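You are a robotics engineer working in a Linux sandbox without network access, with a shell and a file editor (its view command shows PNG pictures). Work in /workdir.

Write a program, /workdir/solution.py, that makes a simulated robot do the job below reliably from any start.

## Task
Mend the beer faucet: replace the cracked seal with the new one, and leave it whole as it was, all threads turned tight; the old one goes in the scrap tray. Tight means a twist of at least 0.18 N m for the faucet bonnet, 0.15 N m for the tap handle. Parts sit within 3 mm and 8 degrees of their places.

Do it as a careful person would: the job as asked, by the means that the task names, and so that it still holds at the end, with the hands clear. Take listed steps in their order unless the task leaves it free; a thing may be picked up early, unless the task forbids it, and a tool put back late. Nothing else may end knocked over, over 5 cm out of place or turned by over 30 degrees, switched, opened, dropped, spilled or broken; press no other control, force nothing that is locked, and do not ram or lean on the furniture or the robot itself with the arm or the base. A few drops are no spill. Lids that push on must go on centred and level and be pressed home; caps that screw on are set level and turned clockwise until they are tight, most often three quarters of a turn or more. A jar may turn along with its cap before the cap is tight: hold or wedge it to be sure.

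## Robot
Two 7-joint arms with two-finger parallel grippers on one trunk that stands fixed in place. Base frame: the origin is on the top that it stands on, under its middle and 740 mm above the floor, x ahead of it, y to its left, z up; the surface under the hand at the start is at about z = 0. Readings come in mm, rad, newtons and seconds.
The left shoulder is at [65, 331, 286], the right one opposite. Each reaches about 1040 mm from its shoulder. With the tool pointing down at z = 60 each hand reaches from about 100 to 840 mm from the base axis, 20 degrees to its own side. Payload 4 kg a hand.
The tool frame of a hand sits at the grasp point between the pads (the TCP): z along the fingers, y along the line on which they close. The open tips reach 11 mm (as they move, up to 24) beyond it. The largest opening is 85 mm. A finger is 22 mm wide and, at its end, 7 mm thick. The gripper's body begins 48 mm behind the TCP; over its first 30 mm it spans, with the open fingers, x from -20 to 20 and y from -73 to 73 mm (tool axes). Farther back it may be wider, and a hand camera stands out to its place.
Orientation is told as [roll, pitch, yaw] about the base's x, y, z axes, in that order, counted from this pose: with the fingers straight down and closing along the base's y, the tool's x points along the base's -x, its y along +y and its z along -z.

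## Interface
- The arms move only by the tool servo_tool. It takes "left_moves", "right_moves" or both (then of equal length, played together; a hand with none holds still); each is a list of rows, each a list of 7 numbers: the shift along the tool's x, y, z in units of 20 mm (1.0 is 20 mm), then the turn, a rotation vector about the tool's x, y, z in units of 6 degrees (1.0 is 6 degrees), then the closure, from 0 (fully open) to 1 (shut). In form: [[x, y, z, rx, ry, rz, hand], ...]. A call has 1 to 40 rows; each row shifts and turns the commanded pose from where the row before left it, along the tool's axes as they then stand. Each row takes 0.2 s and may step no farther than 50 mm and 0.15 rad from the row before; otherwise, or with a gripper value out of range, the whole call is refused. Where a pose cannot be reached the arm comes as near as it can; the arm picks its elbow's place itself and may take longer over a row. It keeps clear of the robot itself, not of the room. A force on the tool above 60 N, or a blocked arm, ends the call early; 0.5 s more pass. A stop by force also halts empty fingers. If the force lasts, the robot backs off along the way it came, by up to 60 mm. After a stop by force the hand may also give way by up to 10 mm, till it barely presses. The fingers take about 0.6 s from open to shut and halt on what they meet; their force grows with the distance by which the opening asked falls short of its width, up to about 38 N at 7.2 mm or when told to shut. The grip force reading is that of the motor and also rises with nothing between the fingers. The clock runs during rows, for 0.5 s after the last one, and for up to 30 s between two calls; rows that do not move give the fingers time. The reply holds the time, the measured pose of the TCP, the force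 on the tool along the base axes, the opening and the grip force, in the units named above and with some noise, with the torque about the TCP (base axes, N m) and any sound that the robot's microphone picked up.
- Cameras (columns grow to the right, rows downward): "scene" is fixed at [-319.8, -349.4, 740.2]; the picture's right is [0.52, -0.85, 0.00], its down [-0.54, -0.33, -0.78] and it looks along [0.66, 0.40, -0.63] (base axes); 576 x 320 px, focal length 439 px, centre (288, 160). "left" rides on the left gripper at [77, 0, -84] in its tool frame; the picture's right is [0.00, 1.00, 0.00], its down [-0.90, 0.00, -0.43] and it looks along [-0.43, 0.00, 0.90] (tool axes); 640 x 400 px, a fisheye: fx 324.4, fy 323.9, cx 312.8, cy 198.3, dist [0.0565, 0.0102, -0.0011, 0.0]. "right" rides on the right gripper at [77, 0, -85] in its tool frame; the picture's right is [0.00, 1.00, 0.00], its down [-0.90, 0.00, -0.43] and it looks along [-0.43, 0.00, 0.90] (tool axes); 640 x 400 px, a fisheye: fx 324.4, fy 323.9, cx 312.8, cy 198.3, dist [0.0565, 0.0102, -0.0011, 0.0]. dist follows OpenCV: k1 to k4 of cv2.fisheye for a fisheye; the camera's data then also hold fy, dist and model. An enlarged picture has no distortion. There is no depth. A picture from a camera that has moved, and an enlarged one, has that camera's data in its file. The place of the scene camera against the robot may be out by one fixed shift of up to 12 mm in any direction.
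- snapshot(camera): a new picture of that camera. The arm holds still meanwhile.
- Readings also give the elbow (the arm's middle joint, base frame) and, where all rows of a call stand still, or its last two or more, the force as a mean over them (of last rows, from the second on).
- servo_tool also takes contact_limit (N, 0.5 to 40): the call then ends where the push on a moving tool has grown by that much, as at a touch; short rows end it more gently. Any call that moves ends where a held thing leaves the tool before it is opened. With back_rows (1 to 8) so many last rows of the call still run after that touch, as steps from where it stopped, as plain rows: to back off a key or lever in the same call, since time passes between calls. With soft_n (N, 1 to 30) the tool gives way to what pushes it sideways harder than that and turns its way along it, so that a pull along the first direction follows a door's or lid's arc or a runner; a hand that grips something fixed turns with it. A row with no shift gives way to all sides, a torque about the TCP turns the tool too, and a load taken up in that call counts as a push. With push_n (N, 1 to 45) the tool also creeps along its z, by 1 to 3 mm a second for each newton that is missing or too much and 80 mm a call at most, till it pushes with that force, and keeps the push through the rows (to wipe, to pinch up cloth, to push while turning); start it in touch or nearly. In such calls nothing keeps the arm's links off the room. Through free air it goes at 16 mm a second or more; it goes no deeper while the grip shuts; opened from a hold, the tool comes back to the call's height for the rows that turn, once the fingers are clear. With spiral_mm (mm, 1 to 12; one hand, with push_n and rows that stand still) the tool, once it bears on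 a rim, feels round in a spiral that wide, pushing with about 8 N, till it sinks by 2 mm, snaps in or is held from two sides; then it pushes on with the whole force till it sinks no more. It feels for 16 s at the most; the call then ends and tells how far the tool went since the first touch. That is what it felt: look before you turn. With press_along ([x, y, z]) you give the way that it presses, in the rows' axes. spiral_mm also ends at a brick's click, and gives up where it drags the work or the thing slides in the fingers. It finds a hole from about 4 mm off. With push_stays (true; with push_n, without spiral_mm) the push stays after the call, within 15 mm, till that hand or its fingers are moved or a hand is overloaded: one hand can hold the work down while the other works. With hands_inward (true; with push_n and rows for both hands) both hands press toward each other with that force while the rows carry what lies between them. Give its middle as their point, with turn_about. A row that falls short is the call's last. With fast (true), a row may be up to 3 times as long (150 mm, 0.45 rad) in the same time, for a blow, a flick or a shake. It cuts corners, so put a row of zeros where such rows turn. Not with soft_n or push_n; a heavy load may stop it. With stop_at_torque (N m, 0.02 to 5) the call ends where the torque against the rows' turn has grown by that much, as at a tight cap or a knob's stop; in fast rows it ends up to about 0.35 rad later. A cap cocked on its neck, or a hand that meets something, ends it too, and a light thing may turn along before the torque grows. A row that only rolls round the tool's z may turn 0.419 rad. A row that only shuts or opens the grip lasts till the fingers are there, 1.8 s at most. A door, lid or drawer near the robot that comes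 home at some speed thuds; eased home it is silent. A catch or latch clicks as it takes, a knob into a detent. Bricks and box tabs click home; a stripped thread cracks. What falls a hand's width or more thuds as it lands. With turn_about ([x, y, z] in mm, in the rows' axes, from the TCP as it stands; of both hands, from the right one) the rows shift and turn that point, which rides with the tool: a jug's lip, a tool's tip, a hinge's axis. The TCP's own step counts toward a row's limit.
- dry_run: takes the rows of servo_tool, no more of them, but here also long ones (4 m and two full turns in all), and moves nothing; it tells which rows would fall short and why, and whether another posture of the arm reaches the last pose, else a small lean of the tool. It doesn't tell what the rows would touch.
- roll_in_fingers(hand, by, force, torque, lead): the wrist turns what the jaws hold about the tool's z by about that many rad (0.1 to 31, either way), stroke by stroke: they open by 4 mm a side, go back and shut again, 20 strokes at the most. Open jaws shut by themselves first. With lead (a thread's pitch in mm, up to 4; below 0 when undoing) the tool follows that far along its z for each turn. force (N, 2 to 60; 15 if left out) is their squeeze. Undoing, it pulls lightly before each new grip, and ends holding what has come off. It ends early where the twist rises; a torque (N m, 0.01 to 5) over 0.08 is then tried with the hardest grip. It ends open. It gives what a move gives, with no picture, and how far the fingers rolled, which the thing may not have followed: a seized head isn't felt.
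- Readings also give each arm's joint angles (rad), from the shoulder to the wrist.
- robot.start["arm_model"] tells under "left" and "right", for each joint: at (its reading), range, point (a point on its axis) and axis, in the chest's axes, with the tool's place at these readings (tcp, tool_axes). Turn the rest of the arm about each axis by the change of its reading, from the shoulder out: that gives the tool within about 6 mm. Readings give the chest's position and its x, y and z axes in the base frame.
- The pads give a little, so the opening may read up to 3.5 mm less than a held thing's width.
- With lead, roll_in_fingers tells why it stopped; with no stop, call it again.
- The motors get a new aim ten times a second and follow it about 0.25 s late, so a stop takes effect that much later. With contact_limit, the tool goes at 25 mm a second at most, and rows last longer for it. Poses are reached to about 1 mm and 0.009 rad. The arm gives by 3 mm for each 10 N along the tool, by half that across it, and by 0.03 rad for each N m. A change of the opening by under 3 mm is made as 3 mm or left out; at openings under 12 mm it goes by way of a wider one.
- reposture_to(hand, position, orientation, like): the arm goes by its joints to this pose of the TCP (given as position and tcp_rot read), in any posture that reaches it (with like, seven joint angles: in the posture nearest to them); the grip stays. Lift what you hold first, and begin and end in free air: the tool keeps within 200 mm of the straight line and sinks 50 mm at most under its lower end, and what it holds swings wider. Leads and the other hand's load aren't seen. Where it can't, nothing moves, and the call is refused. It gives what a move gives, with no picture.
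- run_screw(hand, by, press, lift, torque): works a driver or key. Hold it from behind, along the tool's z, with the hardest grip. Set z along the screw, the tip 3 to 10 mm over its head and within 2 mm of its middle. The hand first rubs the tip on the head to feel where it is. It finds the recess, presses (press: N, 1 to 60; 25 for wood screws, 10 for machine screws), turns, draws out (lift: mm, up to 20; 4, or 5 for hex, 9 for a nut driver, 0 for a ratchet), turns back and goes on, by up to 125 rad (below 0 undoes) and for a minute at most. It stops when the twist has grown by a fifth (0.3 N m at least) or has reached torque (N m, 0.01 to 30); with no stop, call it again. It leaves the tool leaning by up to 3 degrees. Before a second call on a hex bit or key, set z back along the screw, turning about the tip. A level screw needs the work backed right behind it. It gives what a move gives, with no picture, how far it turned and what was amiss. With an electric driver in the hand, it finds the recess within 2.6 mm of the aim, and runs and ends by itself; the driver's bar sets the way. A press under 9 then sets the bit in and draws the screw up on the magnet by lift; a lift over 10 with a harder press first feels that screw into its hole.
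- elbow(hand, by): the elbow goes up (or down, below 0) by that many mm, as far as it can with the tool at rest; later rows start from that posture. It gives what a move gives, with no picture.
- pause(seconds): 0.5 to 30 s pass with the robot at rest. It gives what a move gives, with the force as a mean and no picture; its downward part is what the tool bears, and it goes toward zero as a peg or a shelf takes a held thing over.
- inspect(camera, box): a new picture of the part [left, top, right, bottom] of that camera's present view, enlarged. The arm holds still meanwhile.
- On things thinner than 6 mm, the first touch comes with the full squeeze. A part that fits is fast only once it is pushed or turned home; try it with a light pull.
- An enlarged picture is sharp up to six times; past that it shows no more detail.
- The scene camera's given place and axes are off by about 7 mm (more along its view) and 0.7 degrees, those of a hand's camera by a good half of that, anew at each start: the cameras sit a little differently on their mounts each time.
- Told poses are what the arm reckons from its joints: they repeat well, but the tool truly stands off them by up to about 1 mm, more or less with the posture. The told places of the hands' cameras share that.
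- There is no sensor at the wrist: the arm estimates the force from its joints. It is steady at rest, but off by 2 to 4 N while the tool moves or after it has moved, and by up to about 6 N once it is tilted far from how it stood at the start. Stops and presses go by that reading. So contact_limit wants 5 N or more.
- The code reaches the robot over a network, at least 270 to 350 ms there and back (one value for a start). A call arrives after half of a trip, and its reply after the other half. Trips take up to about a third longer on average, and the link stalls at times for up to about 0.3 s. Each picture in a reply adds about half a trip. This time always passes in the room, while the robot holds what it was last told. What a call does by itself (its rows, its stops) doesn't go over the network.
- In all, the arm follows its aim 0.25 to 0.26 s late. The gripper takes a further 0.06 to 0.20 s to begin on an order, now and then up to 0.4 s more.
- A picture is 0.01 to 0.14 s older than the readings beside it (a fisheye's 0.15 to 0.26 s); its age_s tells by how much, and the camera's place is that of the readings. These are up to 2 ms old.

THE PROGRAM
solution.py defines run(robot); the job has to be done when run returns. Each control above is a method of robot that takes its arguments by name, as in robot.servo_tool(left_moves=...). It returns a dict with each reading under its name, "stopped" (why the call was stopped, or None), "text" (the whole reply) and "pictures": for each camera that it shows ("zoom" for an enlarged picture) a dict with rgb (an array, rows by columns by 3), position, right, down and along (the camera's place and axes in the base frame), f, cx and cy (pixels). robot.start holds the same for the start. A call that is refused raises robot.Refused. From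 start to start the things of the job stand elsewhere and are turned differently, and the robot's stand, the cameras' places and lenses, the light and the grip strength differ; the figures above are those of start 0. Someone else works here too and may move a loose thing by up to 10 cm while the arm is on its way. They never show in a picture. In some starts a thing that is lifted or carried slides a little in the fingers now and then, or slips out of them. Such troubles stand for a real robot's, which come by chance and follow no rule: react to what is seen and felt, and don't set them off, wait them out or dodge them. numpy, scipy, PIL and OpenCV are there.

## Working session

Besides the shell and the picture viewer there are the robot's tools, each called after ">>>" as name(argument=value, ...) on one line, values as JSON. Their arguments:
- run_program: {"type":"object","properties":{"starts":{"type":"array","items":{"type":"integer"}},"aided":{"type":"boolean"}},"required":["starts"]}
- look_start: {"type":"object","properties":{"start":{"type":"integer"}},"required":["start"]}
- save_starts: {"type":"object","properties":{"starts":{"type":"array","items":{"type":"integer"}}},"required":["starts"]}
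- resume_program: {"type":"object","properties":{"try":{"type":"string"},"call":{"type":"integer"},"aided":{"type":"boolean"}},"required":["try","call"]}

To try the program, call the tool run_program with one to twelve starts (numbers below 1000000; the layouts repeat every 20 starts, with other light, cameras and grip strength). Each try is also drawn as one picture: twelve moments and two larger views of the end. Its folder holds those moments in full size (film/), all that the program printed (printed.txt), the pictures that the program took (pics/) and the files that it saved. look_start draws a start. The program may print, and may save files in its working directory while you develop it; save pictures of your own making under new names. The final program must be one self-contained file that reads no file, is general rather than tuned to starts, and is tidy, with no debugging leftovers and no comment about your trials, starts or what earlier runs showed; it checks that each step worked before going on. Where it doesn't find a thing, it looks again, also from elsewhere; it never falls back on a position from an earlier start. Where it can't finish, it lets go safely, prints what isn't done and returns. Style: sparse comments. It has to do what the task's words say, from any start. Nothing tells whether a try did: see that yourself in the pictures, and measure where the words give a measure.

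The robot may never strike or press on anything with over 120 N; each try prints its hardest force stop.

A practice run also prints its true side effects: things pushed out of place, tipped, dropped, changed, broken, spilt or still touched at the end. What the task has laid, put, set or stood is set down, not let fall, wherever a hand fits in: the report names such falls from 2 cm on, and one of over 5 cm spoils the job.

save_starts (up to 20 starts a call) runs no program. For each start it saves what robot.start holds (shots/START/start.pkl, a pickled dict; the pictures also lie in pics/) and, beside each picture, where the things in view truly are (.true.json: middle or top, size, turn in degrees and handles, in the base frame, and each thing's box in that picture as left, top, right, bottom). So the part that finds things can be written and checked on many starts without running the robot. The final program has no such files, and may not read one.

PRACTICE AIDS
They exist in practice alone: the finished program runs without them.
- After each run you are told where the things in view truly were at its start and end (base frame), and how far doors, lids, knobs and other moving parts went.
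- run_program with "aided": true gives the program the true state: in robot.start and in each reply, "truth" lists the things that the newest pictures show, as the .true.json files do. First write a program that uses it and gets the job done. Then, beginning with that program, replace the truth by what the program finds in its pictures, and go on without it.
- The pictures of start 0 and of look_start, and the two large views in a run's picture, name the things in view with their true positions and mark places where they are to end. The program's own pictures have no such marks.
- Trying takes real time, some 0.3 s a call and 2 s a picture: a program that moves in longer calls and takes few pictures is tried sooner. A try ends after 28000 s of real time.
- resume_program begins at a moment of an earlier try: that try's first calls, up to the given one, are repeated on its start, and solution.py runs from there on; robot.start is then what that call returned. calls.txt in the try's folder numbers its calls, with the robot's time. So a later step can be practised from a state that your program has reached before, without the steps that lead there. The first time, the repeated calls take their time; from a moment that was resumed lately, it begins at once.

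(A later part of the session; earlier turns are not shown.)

```bash
cd /workdir; ls; cat dev/build.sh; wc -l src/*; cat src/0_head.py src/1_parts.py
```

```text
dev
pics
runs
shots
solution.py
src
start0
#!/bin/bash
# build.sh [final | extra files]
cd /workdir
if [ "$1" = final ]; then cat src/*.py > solution.py; else cat src/*.py dev/debug.py "$@" > solution.py; fi
python3 -c "import ast;ast.parse(open('solution.py').read())" && wc -l solution.py
   87 src/0_head.py
  142 src/1_parts.py
  186 src/2_vision.py
  214 src/3_finding.py
  186 src/4_hand.py
  540 src/5_job.py
 1355 total
"""Replaces the cracked seal of a beer faucet. Lengths are in mm, angles in rad."""
from functools import cached_property

import cv2
import numpy as np
from scipy import ndimage
from scipy.spatial.transform import Rotation

X, Y, UP = np.eye(3)
DOWN = np.diag([-1.0, 1.0, -1.0])
TIP = 24.0  # how far the closed fingers reach beyond the TCP
SWING = 2.35  # how far the wrist rolls to either side of its middle
LEANS = (0, -0.26, 0.26, -0.52, 0.52, -0.79, 0.79, 1.0)
HOME = np.array([320.0, 0.0, 420.0])
PITCH = 1.25
TIGHT = 0.25  # N m


class Trouble(Exception):
    """The job cannot go on."""


class Setback(Exception):
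    """A step went wrong and may be tried again."""


def wrap(angle):
    return (angle + np.pi) % (2 * np.pi) - np.pi


def unit(vector):
    return vector / (np.linalg.norm(vector, axis=-1, keepdims=True) + 1e-12)


def at(xy, z):
    return np.array([xy[0], xy[1], z], float)


def apart(a, b):
    return np.linalg.norm((a - b)[..., :2], axis=-1)


def turned(yaw, tilt=0.0, spin=0.0):
    return Rotation.from_euler('ZYZ', [yaw, tilt, spin]).as_matrix()


def tool_axes(yaw, lean=0.0):
    return turned(yaw, lean) @ DOWN


def grid(*spans, step):
    """All shifts along the given (direction, half range) pairs."""
    counts = np.meshgrid(*[np.arange(-(half // step), half // step + 1) * step for _, half in spans])
    return sum(count.reshape(-1, 1) * direction for count, (direction, _) in zip(counts, spans))


def along(start, end, spacing):
    """Evenly spaced points on a set of segments, with their directions."""
    length = np.linalg.norm(end - start, axis=1)
    reach = np.cumsum(length)
    s = np.arange(spacing / 2, reach[-1], spacing)
    i = np.searchsorted(reach, s)
    way = (end - start)[i] / length[i, None]
    return end[i] - way * (reach[i] - s)[:, None], way


class Pose:
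    def __init__(self, position, axes=None):
        self.position = np.array(position, float)
        self.axes = np.eye(3) if axes is None else axes

    def __call__(self, points):
        return points @ self.axes.T + self.position

    def __mul__(self, other):
        return Pose(self(other.position), self.axes @ other.axes)

    def local(self, points):
        return (points - self.position) @ self.axes

    def inverse(self):
        return Pose(self.local(np.zeros(3)), self.axes.T)

    def moved(self, twist):
        return Pose(self.position + twist[:3], Rotation.from_rotvec(twist[3:]).as_matrix() @ self.axes)


# Colours are the logarithms of red and blue over green, and of lightness, each relative to the table top.
def is_table(red, blue, light):
    return (np.abs(red) < 0.11) & (np.abs(blue) < 0.12) & (light > -0.9) & (light < 0.55)


def is_red(red, blue, light):
    return (red > 0.7) & (blue > -0.55)


def is_green(red, blue, light):
    return (red < -0.2) & (blue < -0.4)


def is_brown(red, blue, light):
    return (red > 0.33) & (blue < -0.35) & (light < 0.2)


def is_brass(red, blue, light):
    return (red > 0.1) & (red < 0.65) & (blue < -0.28)


def is_white(red, blue, light):
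    return (np.abs(red - 0.15) < 0.14) & (np.abs(blue + 0.17) < 0.14) & (light > -0.2)


def is_chrome(red, blue, light):
    return (np.abs(red - 0.15) < 0.14) & (np.abs(blue + 0.15) < 0.16) & (light > -1.2)


def is_black(red, blue, light):
    return light < -1.0


class Part:
    """A turned part: a closed (radius, height) outline swept round z in flat sides.

    seat is the height of its foot in the whole faucet, hold that of the TCP over its foot in a straight grip.
    """

    def __init__(self, name, outline, colour, seat, hold=25.5, turns=0, sides=32):
        self.name, self.colour, self.seat, self.hold, self.turns, self.sides = name, colour, seat, hold, turns, sides
        outline = np.array(outline, float)
        self.radius, self.height = outline.max(0)
        self.opening = 2 * self.radius + 14
        self.loose = seat + turns * PITCH
        self.reversible = not turns
        self.spins = (0.0, 0.26, 0.52) if sides == 8 else (0.0,)
        self.section = np.zeros((int(self.height * 8) + 2, int(self.radius * 8) + 4), np.uint8)
        cv2.fillPoly(self.section, [np.rint(outline * 8).astype(np.int32)], 1)
        self.section = cv2.erode(self.section, np.ones((3, 3), np.uint8), borderType=cv2.BORDER_REPLICATE)
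        self.section[[0, -1]] = 0
        angle = np.arange(sides) * 2 * np.pi / sides
        corner = np.c_[np.cos(angle), np.sin(angle)] / np.cos(np.pi / sides)
        self.corners = np.array([np.c_[r * corner, np.full(sides, z)] for r, z in outline])
        slope = unit(np.roll(outline, -1, 0) - outline)
        out = unit(corner + np.roll(corner, -1, 0))
        self.normals = np.array([np.c_[dz * out, np.full(sides, -dr)] for dr, dz in slope])
        rims = (self.corners + np.roll(self.corners, -1, 1)) / 2
        self.middles = (rims + np.roll(rims, -1, 0)) / 2
        self.areas = np.linalg.norm(self.middles - rims, axis=2) * np.linalg.norm(self.middles[..., :2], axis=2)
        self.sharp = np.sum(slope * np.roll(slope, 1, 0), 1) < 0.75

    def centre(self, pose):
        return pose(self.height / 2 * UP)

    def lowest(self, pose):
        return pose(self.corners)[..., 2].min()

    def highest(self, pose):
        return pose(self.corners)[..., 2].max()

    def spun(self, pose):
        return [Pose(pose.position, pose.axes @ turned(spin)) for spin in self.spins]

    def contains(self, points):
        x, y, z = np.moveaxis(points, -1, 0)
        side = 2 * np.pi / self.sides
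        r = np.hypot(x, y) * np.cos(np.arctan2(y, x) % side - side / 2)
        rows, columns = self.section.shape
        return self.section[np.clip(np.rint(z * 8), 0, rows - 1).astype(int),
                            np.clip(np.rint(r * 8), 0, columns - 1).astype(int)] > 0

    def edges(self, eye, spacing):
        front = np.sum((eye - self.corners) * self.normals, 2) > 0
        rims = (front != np.roll(front, 1, 0)) | (front & self.sharp[:, None])
        flanks = front != np.roll(front, 1, 1)
        start = np.r_[self.corners[rims], self.corners[flanks]]
        end = np.r_[np.roll(self.corners, -1, 1)[rims], np.roll(self.corners, -1, 0)[flanks]]
        return along(start, end, spacing)


def tube(inner, outer, height):
    return [(inner, 0), (outer, 0), (outer, height), (inner, height)]


STEM = Part('stem', [(0, 60), (10.3, 60), (10.3, 68.7), (4.47, 68.7), (4.47, 103.3), (3.95, 103.3), (3.95, 112.3),
                     (3, 114), (0, 114)], is_chrome, 0)
OLD_SEAL = Part('cracked seal', tube(5.27, 9.15, 9), is_brown, 68.8)
NEW_SEAL = Part('new seal', tube(5.27, 9.15, 9), is_green, 68.8)
RING = Part('friction ring', tube(5.25, 9.12, 8), is_white, 78)
BONNET = Part('bonnet', [(10.8, 0), (14.7, 0), (14.7, 26), (5.46, 26), (5.46, 22), (10.8, 22)], is_chrome, 64, 31, 3)
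FERRULE = Part('ferrule', tube(5.27, 10.5, 12), is_brass, 90, 26)
HANDLE = Part('handle', [(4, 0), (11.03, 0), (11.03, 14), (9.67, 26), (13.27, 62), (10.22, 68), (0, 68), (0, 14),
                         (4, 14)], is_black, 102, 57, 4, sides=8)


class Shape:
    """Parts on one axis, each with the height of its foot. Those in `others` only cover the rest."""

    def __init__(self, shown, others=()):
        self.shown, self.all = shown, {**dict(others), **shown}

    def open_to(self, eye, points):
        rays = points[:, None] + unit(eye - points)[:, None] * np.geomspace(0.4, 110, 70)[:, None]
        return ~np.any([part.contains(rays - foot * UP).any(1) for part, foot in self.all.items()], 0)

    def edges(self, eye, spacing):
        points, ways = [], []
        for part, foot in self.shown.items():
            p, w = part.edges(eye - foot * UP, spacing)
            points.append(p + foot * UP)
            ways.append(w)
        points, ways = np.vstack(points), np.vstack(ways)
        seen = self.open_to(eye, points)
        return points[seen], ways[seen]

    def faces(self, eye, part):
        points = part.middles + self.all[part] * UP
        area = part.areas * np.sum(unit(eye - points) * part.normals, 2)
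        points, area = points[area > 0], area[area > 0]
        seen = self.open_to(eye, points)
        return points[seen], area[seen]


class Plate:
    """The faucet's base plate, with the stem at the origin and the back of the faucet along x."""
    corners = np.array([(-42, -50, 5), (78, -50, 5), (78, 50, 5), (-42, 50, 5)], float)

    def edges(self, eye, spacing):
        return along(self.corners, np.roll(self.corners, -1, 0), spacing)
```

```bash
cd /workdir; cat src/5_job.py
```

```text
class Job:
    def __init__(self, robot):
        self.robot = robot
        self.hands = [Hand(robot, 'right'), Hand(robot, 'left')]
        self.hand, self.bench, self.overview = self.hands[0], None, []
        self.held, self.grip = None, None  # the part in the fingers, and its pose in the tool frame
        self.blocked, self.knocks = [], 0

    # Getting about

    def cruise(self):
        """The height of the TCP at which the hand and its load clear the faucet."""
        below = np.linalg.norm(self.grip(self.held.corners), axis=-1).max() if self.held else 0
        return (self.bench.top() if self.bench else 200) + 16 + max(below, TIP)

    def way_to(self, point, yaw, lean):
        here, *angles = self.hand.stance
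        if apart(point, here) < 12 and np.abs(np.subtract(angles, [yaw, lean])).max() < 0.16:
            return [(point, yaw, lean)]
        z = self.cruise()
        return [(at(here, max(z, here[2])), *angles), (at(point, max(z, point[2])), yaw, lean), (point, yaw, lean)]

    def go(self, point, yaw, lean=0.0):
        arrived = self.hand.move(*self.way_to(point, yaw, lean))
        self.knocks += 'force' in self.hand.stopped
        self.check_grip()
        if not arrived:
            self.blocked.append((point, yaw))
            self.straighten()
            raise (Trouble if self.knocks > 2 else Setback)('the arm did not get where it was going')

    def straighten(self):
        """Brings the arm back into its usual posture, high over the table."""
        here, yaw, lean = self.hand.stance
        self.hand.move((at(here, max(here[2], HOME[2])), yaw, lean))
        if self.hand.pose.position[2] < HOME[2] - 80:
            self.hand.move((HOME, yaw, lean))
        self.hand.unfold(HOME)

    def check_grip(self):
        hand, part = self.hand, self.held
        if part and (hand.width < 12 or 'left the tool' in hand.stopped):
            self.release()
            if apart(hand.pose.position, self.bench.axis) < 40:
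                self.bench.stack.append(part)  # it may have fallen onto the stem
            raise Setback(f'the {part.name} left the fingers')

    def rolls(self, point):
        return self.hand.mid_yaw(point) + np.linspace(-SWING, SWING, 19)

    def choose(self, options, part, floor, tries=40):
        """Of options (cost, point, yaw, lean, detail), the best that the arm can reach with room round the hand."""
        hand, points = self.hand, hull(part.opening)

        def rated(cost, point, yaw, lean, detail):
            tool = Pose(point, tool_axes(yaw, lean))
            room = self.bench.room(tool(points), part, floor).min()
            cost += 0.1 * max(25 - room, 0) + max(6 - room, 0) + 6 * max(-room, 0)
            cost += 0.3 * abs(yaw - hand.mid_yaw(point)) + 0.2 * max(250 - apart(tool(-250 * UP), hand.shoulder), 0)
            cost += 6 * sum(apart(point, place) < 40 and abs(wrap(yaw - angle)) < 0.6 for place, angle in self.blocked)
            return cost, point, yaw, lean, detail

        for option in sorted((rated(*option) for option in options), key=lambda option: option[0])[:tries]:
            if option[0] < 150 and hand.can_follow(self.way_to(*option[1:4])):
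                return option
        raise Setback(f'the place of the {part.name} is out of reach')

    def grasps(self, part, pose):
        """The options for taking a resting part; their detail is a shift from the usual grip."""
        x, y, z = pose.axes[:, 2]
        yaws, mid = self.rolls(pose.position), self.hand.mid_yaw(pose.position)
        tilted = abs(z) < 0.985
        if tilted:
            yaws = [mid + roll for roll in wrap(np.arctan2(y, x) + np.array([0, np.pi]) - mid) if abs(roll) < 2.6]
        shifts = [0 * X, 5 * X, -5 * X, 4.5 * UP]
        if part.highest(pose) - part.lowest(pose) > 22:
            shifts.append(8.5 * UP)
        for yaw in yaws:
            for lean in LEANS:
                lacking, next_lean = resting_lean(part, tool_axes(yaw, lean).T @ pose.axes)
                cost = 25 * lacking + 8 * max(abs(lean), abs(next_lean))
                point = grasp_point(part, pose, yaw, lean)
                for shift in shifts if tilted or not lean else shifts[:1]:
                    yield cost + np.abs(shift) @ [0.4, 0.4, 1], point + turned(yaw) @ shift, yaw, lean, shift

    def grasp_cost(self, part, pose, tries):
        try:
            return self.choose(self.grasps(part, pose), part, part.lowest(pose), tries)[0]
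        except Setback:
            return 1000.0

    def placings(self, places, leans):
        """The options for setting the held part down; their detail is the place."""
        return [(2 * rank + 8 * abs(lean), self.placing(place, yaw, lean), yaw, lean, place)
                for rank, place in enumerate(places) for yaw in self.rolls(place) for lean in leans]

    def placing(self, place, yaw, lean):
        """Where the TCP is when the held part's middle is over the place and the part or a pad touches down."""
        tool = Pose(np.zeros(3), tool_axes(yaw, lean))
        lowest = min(self.held.lowest(tool * self.grip), tool(PAD)[:, 2].min())
        return place - at(self.held.centre(tool * self.grip), lowest)

    # Looking

    def look_round(self, point, count, *zoom):
        hand, views = self.hand, []
        yaws = hand.mid_yaw(point) + np.linspace(-SWING, SWING, count)
        order = -1 if hand.stance[1] > yaws.mean() else 1
        if not self.held:
            hand.set_jaws(85)
        self.go(point, yaws[::order][0])
        for yaw in yaws[::order]:
            hand.roll(yaw)
            views.append(hand.look(*zoom))
        if hand.table is None:
            hand.table = table_colour(views)
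        return views[::order]

    def survey(self):
        """Finds the faucet, the tray and the new seal roughly, and picks the arm that reaches them best."""
        for hand in self.hands:
            here, yaw, _ = hand.stance
            hand.move((at(here, max(here[2], 450)), yaw, 0))
        right, left = self.hands
        left.unfold(left.rest)
        right.unfold(HOME - 60 * Y)
        for lookout in ([320, -30, 350], [300, 130, 380], [330, -190, 380]):
            views = self.look_round(np.array(lookout), 6)
            places, tray = handle_places(views), tray_in(views)
            if len(places) and tray and self.map_table(views, places[0], tray):
                break
        if not self.bench:
            raise Trouble('the faucet or the scrap tray was not found')
        self.go(right.rest, right.mid_yaw(right.rest))
        targets = [*self.bench.loose.values(), self.bench.tray * Pose(4 * UP)]
        self.hand = min(self.hands, key=lambda hand: self.effort(hand, targets))
        return places

    def map_table(self, views, axis, tray):
        """Makes a new map and tells whether the new seal is on it."""
        bench = self.bench = Bench(views, faucet_pose(axis, views), tray, [hand.shoulder for hand in self.hands])
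        for place in peaks(colour_map(NEW_SEAL, views) * (bench.tall > -15), 1, 15):
            bench.mark(place, 22, False)
            bench.loose[NEW_SEAL] = Pose(place)
        return NEW_SEAL in bench.loose

    def effort(self, hand, targets):
        self.hand = hand
        cramped = [max(350 - apart(pose.position, hand.shoulder), 0) for pose in [self.bench.faucet] * 2 + targets]
        return 0.01 * sum(cramped) + sum(self.grasp_cost(NEW_SEAL, pose, 40) for pose in targets)

    def measure(self, places):
        """Measures the faucet closely, and with it the camera's mount, and maps the table anew."""
        for place in places:
            wide = self.look_round(at(place, 300), 6)
            place = min([*handle_places(wide), place + 40 * X], key=lambda other: apart(other, place))
            axis, share = calibrate(place, self.look_round(at(place, 220), 4, at(place, 130), 58), wide)
            if share > 0.6:
                self.overview = wide
                self.map_table(wide, axis, tray_in(wide) or self.bench.tray)
                return
        raise Trouble('the faucet was not recognised')

    def examine(self, part, pose):
        """Looks closely whether a part rests at about the pose. Notes where it is and returns that, or None."""
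        view = self.hand.look(part.centre(pose), part.height / 2 + part.radius + 14)
        seen, share = best_fit(Shape({part: 0}), part.spun(pose), [view], grid((X, 10), (Y, 10), step=1), 1,
                               np.diag([2, 2, 1, 0.015, 0.015, 0.1]))
        self.bench.loose.pop(part, None)
        if share > 0.64:
            self.bench.loose[part] = slid(seen, view, UP, part.lowest(pose) - part.lowest(seen))
        return self.bench.loose.get(part)

    def vantage(self, place, z):
        """The nearest point at which the hand can roll right round."""
        for cell in self.bench.open_air(place, self.hand.shoulder):
            point, mid = at(cell, z), self.hand.mid_yaw(cell)
            way = [*self.way_to(point, mid - SWING, 0), (point, mid + SWING, 0)]
            if all(apart(point, other) > 20 for other, _ in self.blocked) and self.hand.can_follow(way):
                return point
        return self.overview[0].tool.position

    def study(self, part, place):
        """Looks at a place from four sides. Notes where the part is and returns that, or None."""
        bench = self.bench
        point = self.vantage(place, self.cruise())
        views = self.look_round(point, 4, at(place, part.radius), part.height / 2 + part.radius + 20)
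        bench.loose.pop(part, None)
        pose = recognise(part, place, views)
        if pose:
            bench.loose[part] = pose
        return pose

    def clues(self, part):
        """Maps of where the part may be: what has changed since the work began, then colours seen from elsewhere."""
        views = self.look_round(self.overview[0].tool.position, len(self.overview))
        yield change_map(part, self.overview, views) + 0.7 * colour_map(part, views)
        for yaw in np.arange(6) * np.pi / 3:
            point = self.vantage(self.bench.axis + 220 * turned(yaw)[:, 0], 260)
            yield colour_map(part, self.look_round(point, 4)) * (apart(CELLS, point) < 250)

    def find(self, part):
        bench = self.bench
        for _ in range(2):
            open_places = bench.searchable()
            for clue, count in zip(self.clues(part), [8] + [2] * 6):
                for place in peaks(clue * open_places, count, 1.5 * part.radius):
                    if self.study(part, place):
                        return bench.loose[part]
                    open_places &= apart(CELLS, place) > 15
        raise Trouble(f'the {part.name} was not found')

    def locate(self, part):
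        return self.bench.loose.get(part) or self.find(part)

    def find_tray(self):
        bench = self.bench
        for lookout in (at(bench.axis, 300), at((bench.axis + bench.tray.position) / 2, 380)):
            tray = tray_in(self.look_round(lookout, 6))
            if tray:
                bench.tray = tray
                return
        raise Trouble('the scrap tray was not found')

    def on_stem(self, part):
        """The height of the part's foot on the stem."""
        hand, axis, shape = self.hand, self.bench.axis, Shape({part: part.seat}, {STEM: 0})
        rises = np.arange(-2, STEM.height - part.seat, 0.7)[:, None] * UP
        for turn in (0, 1.6, -1.6):
            self.go(at(axis, self.cruise()), hand.mid_yaw(axis) + turn)
            view = hand.look(at(axis, part.seat + part.height / 2 + 8), part.height / 2 + 22)
            pose, share = best_fit(shape, part.spun(Pose(axis)), [view], rises, 1,
                                   np.diag([0.3, 0.3, 2, 0.01, 0.01, 0.15]))
            rise = pose.position[2]
            if share > 0.68 and view.coloured(shape, part, pose) > 0.3 and rise > -3:
                return part.seat + (rise - 0.7 if rise > 3 else 0)
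        self.bench.stack.remove(part)
        raise Setback(f'the {part.name} is not on the stem')

    def measure_grip(self):
        """Looks how the held part sits in the fingers."""
        part, tool = self.held, self.hand.pose
        expected, pads = tool * self.grip, tool * Pose(15 * UP)
        view = self.hand.look(part.centre(expected), part.height / 2 + part.radius + 14)
        poses = [pose for tilt in (0, -0.2, 0.2, -0.4, 0.4)
                 for pose in part.spun(pads * Pose(np.zeros(3), turned(0, tilt)) * pads.inverse() * expected)]
        slack = np.diag([2, 0.7, 2, 0.02, 0.1, 0.15]) @ np.kron(np.eye(2), tool.axes.T)
        x, _, z = tool.axes.T
        pose, share = best_fit(Shape({part: 0}), poses, [view], grid((x, 9), (z, 9), step=1), 1, slack)
        # One view tells depth only roughly, so a small slip along the fingers is not believed.
        slip = (pose.position - expected.position) @ z
        if share > 0.68:
            self.grip = tool.inverse() * (slid(pose, view, z, -slip) if abs(slip) < 2.5 else pose)

    def looks_like(self, colour, points):
        """Whether those of the points that the hand and its load leave in view have the colour."""
        view, part = self.hand.look(), self.held
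        eye = view.camera().position
        aside = np.cross(unit(points - eye), part.centre(view.tool * self.grip) - eye)
        points = points[np.linalg.norm(aside, axis=1) > np.hypot(part.height / 2, part.radius) + 4]
        return not len(points) or view.matches(colour, points).sum() >= 0.88 * view.shows(points).sum()

    # Handling

    def descend(self, point):
        """Lowers the open hand to the point; a touch well above it means that something is in the way."""
        hand = self.hand
        for _ in range(2):
            if hand.feel(point):
                return
            if hand.pose.position[2] < point[2] + 2.5:
                hand.play(hand.rows([(hand.aim.position + UP, *hand.stance[1:])], 2))
                return
        self.blocked.append((point, hand.stance[1]))
        raise Setback('something is in the way of the fingers')

    def hold(self, part, pose):
        """Notes that the fingers have closed on a part that stood at the pose; closing has centred and squared it."""
        grip, between_pads = self.hand.pose.inverse() * pose, X + UP
        axis = grip.axes[:, 2]
        axes = Rotation.from_rotvec(np.cross(axis, unit(axis * between_pads))).as_matrix() @ grip.axes
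        self.held, self.grip = part, Pose(part.centre(grip) * between_pads - axes[:, 2] * part.height / 2, axes)
        self.check_grip()

    def release(self):
        part, self.held = self.held, None
        self.hand.jaws(max(self.hand.width + 10, part.opening))

    def confirm(self, part, pose, tolerance):
        seen = self.examine(part, pose)
        if not seen:
            self.blocked.append((pose.position, self.hand.stance[1]))
        if not seen or apart(part.centre(seen), part.centre(pose)) > tolerance:
            raise Setback(f'the {part.name} is not as it was last seen')
        return seen

    def pick(self, part):
        hand, bench = self.hand, self.bench
        pose = self.locate(part)
        del bench.loose[part]
        _, point, yaw, lean, shift = self.choose(self.grasps(part, pose), part, part.lowest(pose))
        clear = max(part.highest(pose) + TIP - point[2], 8)
        hand.set_jaws(part.opening)
        self.go(point + (clear + 45) * UP, yaw, lean)
        for rise, tolerance in ((clear + 8, 10), (0, 4)):
            pose = self.confirm(part, pose, tolerance)
            self.descend(grasp_point(part, pose, yaw, lean) + turned(yaw) @ shift + rise * UP)
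        if lean > -0.4:  # otherwise the camera is now too low
            pose = self.confirm(part, pose, 4)
        del bench.loose[part]
        hand.jaws(0)
        self.hold(part, pose)
        if abs(hand.width - 2 * part.radius) > 5:
            self.release()
            raise Setback(f'the {part.name} was gripped askew')

    def set_down(self, place, yaw, lean, area, colour):
        """Sets the held part on the place, provided that the area round it has the colour and nothing is in the way."""
        hand, part = self.hand, self.held
        point = self.placing(place, yaw, lean)
        for z in (self.cruise(), point[2] + 40):
            self.go(at(point, z), yaw, lean)
            if not self.looks_like(colour, place + area):
                return False
        tilt = tilt_in(self.grip.axes)
        self.measure_grip()
        change = wrap(tilt - tilt_in(self.grip.axes))
        if abs(change) > 0.15:
            raise Setback(f'the {part.name} has turned in the fingers')
        lean += change
        point = self.placing(place, yaw, lean)
        self.go(point + 30 * UP, yaw, lean)
        for rise, limit, step in ((7, 8, 4), (-10, 7, 2)):
            hand.feel(point + rise * UP, limit, step)
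            self.check_grip()
        if hand.pose.position[2] > point[2] + 9:
            return False
        pose = hand.pose * self.grip
        self.release()
        self.go(hand.aim.position + 50 * UP, yaw, lean)
        up = pose.axes[2, 2]
        settled = pose.axes if abs(up) < 0.8 else turned(0, 0 if up > 0 else np.pi)
        if not self.examine(part, laid(part, settled, at(part.centre(pose), place[2]))):
            self.study(part, place)
        return True

    def park(self):
        spots = self.bench.free_spots(self.hand.shoulder)
        if not len(spots):
            raise Trouble('there is no free place on the table')
        lacking, lean = resting_lean(self.held, self.grip.axes)
        options = self.placings(spots, [lean])
        if lacking:  # it has to be taken up again at a slant
            options = [(cost + self.grasp_cost(self.held, Pose(point, tool_axes(yaw, lean)) * self.grip, 3),
                        point, yaw, lean, spot) for cost, point, yaw, _, spot in options[::2]]
        *_, yaw, lean, spot = self.choose(options, self.held, 0)
        if not self.set_down(spot, yaw, lean, grid((X, 18), (Y, 18), step=3), is_table):
            self.bench.mark(spot, 20, True)
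            raise Setback('a place on the table was not free')

    def stroke(self, part, way):
        """Rolls back with open jaws, then turns the part: clockwise if `way` is 1, the other way if it is -1."""
        hand = self.hand
        mid, z = hand.mid_yaw(self.bench.axis), hand.aim.position[2]
        hand.set_jaws(part.opening)
        if hand.roll(mid + way * SWING):
            hand.set_jaws(0)
            if hand.roll(mid - way * SWING, max(-way * PITCH * SWING / np.pi, part.seat + part.hold - z)):
                return
        hand.jaws(part.opening)
        raise Setback(f'the hand was stopped while it turned the {part.name}')

    def take_off(self, part, foot):
        """Unscrews the part if it has a thread, and lifts it off the stem once it yields to a light pull."""
        hand, bench = self.hand, self.bench
        hand.set_jaws(part.opening)
        self.go(at(bench.axis, self.cruise()), hand.mid_yaw(bench.axis))
        self.descend(at(bench.axis, foot + part.hold))
        for count in range(1, 2 * part.turns + 3):
            if part.turns:
                self.stroke(part, -1)
            else:
                hand.jaws(0)
            if count * SWING / np.pi < part.turns - (foot - part.seat + 2) / PITCH:
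                continue
            start, grip = hand.stance, hand.pose.inverse() * Pose(at(bench.axis, hand.pose.position[2] - part.hold))
            if hand.feel(start[0] + 8 * UP, 10, 2) and hand.pose.position[2] > start[0][2] + 6:
                bench.stack.remove(part)
                self.hold(part, hand.pose * grip)
                return self.lift()
            if hand.width < 12 or 'left the tool' in hand.stopped:
                break
            hand.play(hand.rows([start], 3))
        hand.jaws(part.opening)
        raise Setback(f'the {part.name} did not come off')

    def lift(self):
        """Draws the held part straight up off the stem."""
        hand, part = self.hand, self.held
        for _ in range(2):
            done = hand.feel(at(hand.aim.position, self.cruise()), 12, 5)
            self.check_grip()
            if done:
                return
        self.release()
        self.bench.stack.append(part)
        raise Setback(f'the {part.name} caught on the stem')

    def holds_straight(self):
        lacking, lean = resting_lean(self.held, self.grip.axes)
        return not lacking and abs(lean) < 0.12

    def put_on(self, part):
        hand, bench = self.hand, self.bench
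        yaw = hand.mid_yaw(bench.axis)
        if self.holds_straight():
            self.go(at(bench.axis, self.cruise()), yaw)
            self.measure_grip()
        if not self.holds_straight():
            self.park()
            raise Setback(f'the {part.name} had to be gripped anew')
        _, lean = resting_lean(part, self.grip.axes)
        self.go(self.placing(at(bench.axis, STEM.height + 5), yaw, lean), yaw, lean)
        seated = self.placing(at(bench.axis, part.loose), yaw, lean)
        hand.feel(seated - 4 * UP, 8, 3)
        self.check_grip()
        if hand.pose.position[2] > seated[2] + 2.5:
            hand.play(hand.still(3), push_n=8, spiral_mm=3)
            self.check_grip()
        if hand.pose.position[2] > seated[2] + 4.5:
            self.lift()
            self.park()
            raise Setback(f'the {part.name} did not go onto the stem')
        self.release()
        bench.stack.append(part)

    def screw_on(self, part):
        """Turns the part home and tells whether it then resists the twist that counts as tight."""
        hand, axis = self.hand, self.bench.axis
        mid, needed = hand.mid_yaw(axis), int((part.turns + 0.4) * np.pi / SWING) + 1
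        hand.set_jaws(part.opening)
        self.go(at(axis, part.loose + part.hold), mid)
        for count in range(1, needed + 4):
            self.stroke(part, 1)
            if count >= needed:
                hand.set_jaws(part.opening)
                hand.roll(mid)
                tight = hand.feels_tight()
                hand.jaws(part.opening)
                self.go(at(axis, part.seat + part.hold), mid)
                if tight:
                    return True
        return False

    # The steps. Each takes up the work from whatever state a setback has left.

    def remove(self, part):
        if part in self.bench.stack:
            self.take_off(part, self.on_stem(part))
        if self.held:
            self.park()
        self.locate(part)

    def scrap(self, part):
        bench = self.bench
        if part in bench.stack:
            self.take_off(part, self.on_stem(part))
        elif not self.held:
            if bench.in_tray(part.centre(self.locate(part))):
                return
            self.pick(part)
        *_, yaw, lean, place = self.choose(self.placings([bench.tray(4 * UP)], LEANS), part, 4)
        if not self.set_down(place, yaw, lean, grid((X, 42), (Y, 30), step=6) @ bench.tray.axes.T, is_red):
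            self.find_tray()
            raise Setback('the scrap tray is not where it was')
        if not bench.in_tray(part.centre(self.locate(part))):
            raise Setback(f'the {part.name} is not in the scrap tray')

    def install(self, part):
        if part in self.bench.stack:
            self.check_seat(part, part.loose)
        else:
            if not self.held:
                self.pick(part)
            self.put_on(part)
        if part.turns and not self.screw_on(part):
            self.take_off(part, self.on_stem(part))
            raise Setback(f'the {part.name} did not get tight')
        self.check_seat(part, part.seat)

    def check_seat(self, part, seat):
        foot = self.on_stem(part)
        if foot > seat + 2:
            self.take_off(part, foot)
            raise Setback(f'the {part.name} did not sit in its place')

    def check_scrap(self, part):
        if part in self.bench.loose and not self.study(part, part.centre(self.bench.loose[part])):
            self.find_tray()
        self.scrap(part)

    def persist(self, step, part):
        for _ in range(12):
            try:
                return step(part)
            except (Setback, self.robot.Refused) as setback:
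                print(f'Trying again: {setback}.')
        raise Trouble('too many tries failed')

    def withdraw(self):
        """Sets down what is still held and takes the hand clear."""
        hand = self.hand
        for _ in range(3):
            try:
                if self.held:
                    self.park()
            except (Setback, Trouble, self.robot.Refused) as reason:
                print(f'While setting a part down: {reason}.')
        if self.held:
            hand.feel(at(hand.aim.position, TIP))
            self.release()
        here, yaw, lean = hand.stance
        hand.move((at(here, max(here[2], 260)), yaw, lean), (hand.rest, hand.mid_yaw(hand.rest), 0))


def run(robot):
    job = Job(robot)
    steps = [(f'take off the {part.name}', job.remove, part) for part in (HANDLE, FERRULE, BONNET, RING)]
    steps += [('put the cracked seal in the scrap tray', job.scrap, OLD_SEAL)]
    steps += [(f'fit the {part.name}', job.install, part) for part in (NEW_SEAL, RING, BONNET, FERRULE, HANDLE)]
    steps += [('check that the cracked seal is still in the tray', job.check_scrap, OLD_SEAL)]
    try:
        job.measure(job.survey())
        while steps:
            job.persist(*steps[0][1:])
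            steps.pop(0)
        print('The faucet is mended.')
    except (Trouble, Setback, robot.Refused) as reason:
        print(f'Stopped: {reason}. Not done: {"; ".join(name for name, *_ in steps)}.')
    job.withdraw()
```

```bash
cd /workdir; cat src/4_hand.py; awk 'length>120{print FILENAME": "FNR": "length}' src/*.py
```

```text
class Hand:
    """One arm with its gripper and camera. A stance is a place of the TCP with the tool's yaw and lean."""

    def __init__(self, robot, side):
        self.robot, self.side = robot, side
        self.sign = 1.0 if side == 'left' else -1.0
        self.shoulder = at(robot.start['arm_model'][side]['point'][0], 0)
        self.rest = np.array([300, self.sign * 490, 450])
        self.closure, self.mount, self.table = 0.0, np.zeros(6), None
        self.read(robot.start)
        self.sync()
        self.lens = View(robot.start['pictures'][side], self)

    def read(self, reply):
        axes = Rotation.from_euler('xyz', reply[self.side + '_tcp_rot']).as_matrix() @ DOWN
        self.pose = Pose(reply[self.side + '_position'], axes)
        self.width, self.stopped = reply[self.side + '_width'], reply.get('stopped') or ''
        return reply

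    def sync(self, share=1.0):
        """Moves the reckoned commanded pose toward the measured one."""
        self.aim = self.pose if share == 1.0 else self.aim.moved(share * self.lag())

    def lag(self):
        turn = Rotation.from_matrix(self.pose.axes @ self.aim.axes.T).as_rotvec()
        return np.r_[self.pose.position - self.aim.position, turn]

    def mid_yaw(self, point):
        """The yaw at which the wrist's roll is in the middle of its range."""
        x, y, _ = point - self.shoulder
        return np.arctan2(y, x) - np.pi

    @property
    def stance(self):
        mid, (x, y, _) = self.mid_yaw(self.aim.position), self.aim.axes[:, 1]
        yaw = mid + wrap(np.arctan2(-x, y) - mid)
        ahead, _, up = self.aim.axes[:, 2] @ turned(yaw)
        return self.aim.position, yaw, np.arctan2(-ahead, -up)

    def rows(self, way, step, turn=0.135):
        rows, pose, last = [], self.aim, np.hstack(self.stance)
        square = Pose(pose.position, tool_axes(*last[3:]))
        askew = Rotation.from_matrix(pose.axes.T @ square.axes).magnitude()
        if askew > 0.014:
            count = int(askew / turn) + 1
            rows, pose = [self.row(pose.inverse() * square, 1 / count)] * count, square
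        for stance in way:
            change = np.hstack(stance) - last
            count = int(max(np.linalg.norm(change[:3]) / step, np.linalg.norm(change[3:]) / turn)) + 1
            for goal in last + np.outer(np.arange(1, count + 1) / count, change):
                ahead = Pose(goal[:3], tool_axes(*goal[3:]))
                rows.append(self.row(pose.inverse() * ahead))
                pose = ahead
            last = last + change
        return rows

    def row(self, step, share=1.0):
        turn = Rotation.from_matrix(step.axes).as_rotvec(degrees=True)
        return [*(share * step.position / 20).tolist(), *(share * turn / 6).tolist(), self.closure]

    def still(self, count=1):
        return [[0.0] * 6 + [self.closure]] * count

    def play(self, rows, **options):
        """Runs the rows and tells whether they ran to their end."""
        for i in range(0, len(rows), 40):
            self.read(self.robot.servo_tool(**{self.side + '_moves': rows[i:i + 40]}, **options))
            start = self.aim
            for row in np.array(rows[i:i + 40]):
                self.aim = self.aim * Pose(row[:3] * 20, Rotation.from_rotvec(row[3:6] * 6, degrees=True).as_matrix())
            if "row's line" in self.stopped:
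                line = unit(self.aim.position - start.position)
                self.aim = Pose(start.position + line * ((self.pose.position - start.position) @ line), self.aim.axes)
            elif self.stopped or 'push_n' in options:
                self.sync()
            if self.stopped:
                return False
        return True

    def move(self, *way):
        """Goes through free air along the stances and tells whether it got there."""
        way = [stance for stance in way for _ in range(2)]
        for _ in range(3):
            if not self.play(self.rows(way, 40)):
                return False
            if np.all(np.linalg.norm(self.lag().reshape(2, 3), axis=1) < [2, 0.015]):
                self.sync(0.25)
                return True
            self.sync()
            way = way[-2:]
        return False

    def feel(self, point, limit=8, step=4):
        """Goes slowly toward the point and tells whether it got there without a touch."""
        return self.play(self.rows([(point, *self.stance[1:])], step), contact_limit=limit)

    def roll(self, yaw, rise=0.0):
        angle = self.stance[1] - yaw
        count = int(abs(angle) / 0.4) + 1
        return self.play(self.still() + [self.row(Pose(-rise / count * UP, turned(angle / count)))] * count)

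    def set_jaws(self, opening):
        """Sets the opening for the rows to come."""
        self.closure = float(np.clip(1 - opening / 85, 0, 1))

    def jaws(self, opening):
        self.set_jaws(opening)
        self.play(self.still())

    def unfold(self, point):
        """Goes to the point with the elbow up and the wrist's roll in its middle."""
        yaw = self.mid_yaw(point)
        like = [float(-self.sign * (yaw + np.pi)), 0.2, 0.0, 1.5, 0.0, 1.45, 0.0]
        try:
            self.read(self.robot.reposture_to(hand=self.side, position=[float(v) for v in point],
                                              orientation=[0.0, 0.0, float(wrap(yaw))], like=like))
            self.sync()
        except self.robot.Refused:
            self.move((point, yaw, 0))

    def can_follow(self, way):
        """Whether the arm can go along the stances. On the first of several legs, a lift, it may fall short."""
        text = self.robot.dry_run(**{self.side + '_moves': self.rows(way, 400, 1.0)})['text']
        lift = len(self.rows(way[:1], 400, 1.0))
        return 'every row is in reach' in text or len(way) > 1 and f'fall short: row {lift} (' in text

    def feels_tight(self):
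        reply = self.read(self.robot.roll_in_fingers(hand=self.side, by=0.8, force=38, torque=TIGHT, lead=PITCH))
        self.sync()
        return 'rose to the torque asked for' in reply['text']

    def look(self, point=None, radius=0.0):
        """A picture from the hand's camera: the whole view, or an enlarged one round the point."""
        if point is not None:
            point = self.lens.tool(self.pose.local(point))
            middle, half = self.lens.project(point), max(radius * self.lens.scale(point), 34)
            box = np.clip([middle - half, middle + half], 0, self.lens.size).astype(int)
            if np.all(box[1] - box[0] > half):
                return View(self.robot.inspect(camera=self.side, box=box.ravel().tolist())['pictures']['zoom'], self)
        return View(self.robot.snapshot(camera=self.side)['pictures'][self.side], self)


def hull(opening):
    """Points that fill the hand, the wrist and the camera's line of sight, in the tool frame."""
    w = opening / 2
    bodies = [  # sections as (z, least x, greatest x, greatest y)
        [(TIP, -11, 11, w + 8), (12, -11, 11, w + 14), (-20, -14, 14, w + 16), (-75, -20, 20, 68), (-100, -20, 20, 68)],
        [(-87, -55, 98, 18), (-135, -55, 98, 18)],
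        [(-140, -36, 78, 46), (-172, -36, 78, 46)],
        [(-105, -36, 36, 36), (-280, -36, 36, 36)],
        [(0, 11, 11, 0), (-84, 77, 77, 0)]]
    points = []
    for body in bodies:
        for first, second in zip(body, body[1:]):
            step = 8 if first[0] > -80 else 16
            for z, back, front, side in np.linspace(first, second, int((first[0] - second[0]) / step) + 2):
                points += [(x, y, z) for x in np.linspace(back, front, int((front - back) / step) + 2)
                           for y in np.linspace(-side, side, int(2 * side / step) + 2)]
    return np.array(points)


PAD = grid((X, 11), (UP, 18), step=1) + (TIP - 18) * UP


def grasp_point(part, pose, yaw, lean):
    """Where the TCP must be for the pads to take a resting part without touching the top under it."""
    pad = PAD @ tool_axes(yaw, lean).T
    tips = part.hold - TIP if pose.axes[2, 2] > 0.8 else 1.5
    z = part.lowest(pose) + tips - pad[:, 2].min()
    middle = pose(max(part.height / 2, part.height - 16) * UP)
    level = pad[np.argsort(np.abs(z + pad[:, 2] - middle[2]), kind='stable')[:23]].mean(0)
    return at(middle - level, z)


def tilt_in(axes):
    """How far a part is tilted about the closing line, from its axes in the tool frame."""
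    return np.arctan2(-axes[0, 2], -axes[2, 2])


def resting_lean(part, axes):
    """The lean at which a held part is best set down, after the quarter turns that it then still lacks to stand."""
    tilt = tilt_in(axes)
    rests = [(0, 0.0), (1, np.pi / 2), (1, -np.pi / 2), (0 if part.reversible else 2, np.pi)]
    return min((lacking, wrap(rest - tilt)) for lacking, rest in rests if -0.85 < wrap(rest - tilt) < 1.05)


src/3_finding.py: 88: 122
src/3_finding.py: 103: 121
```

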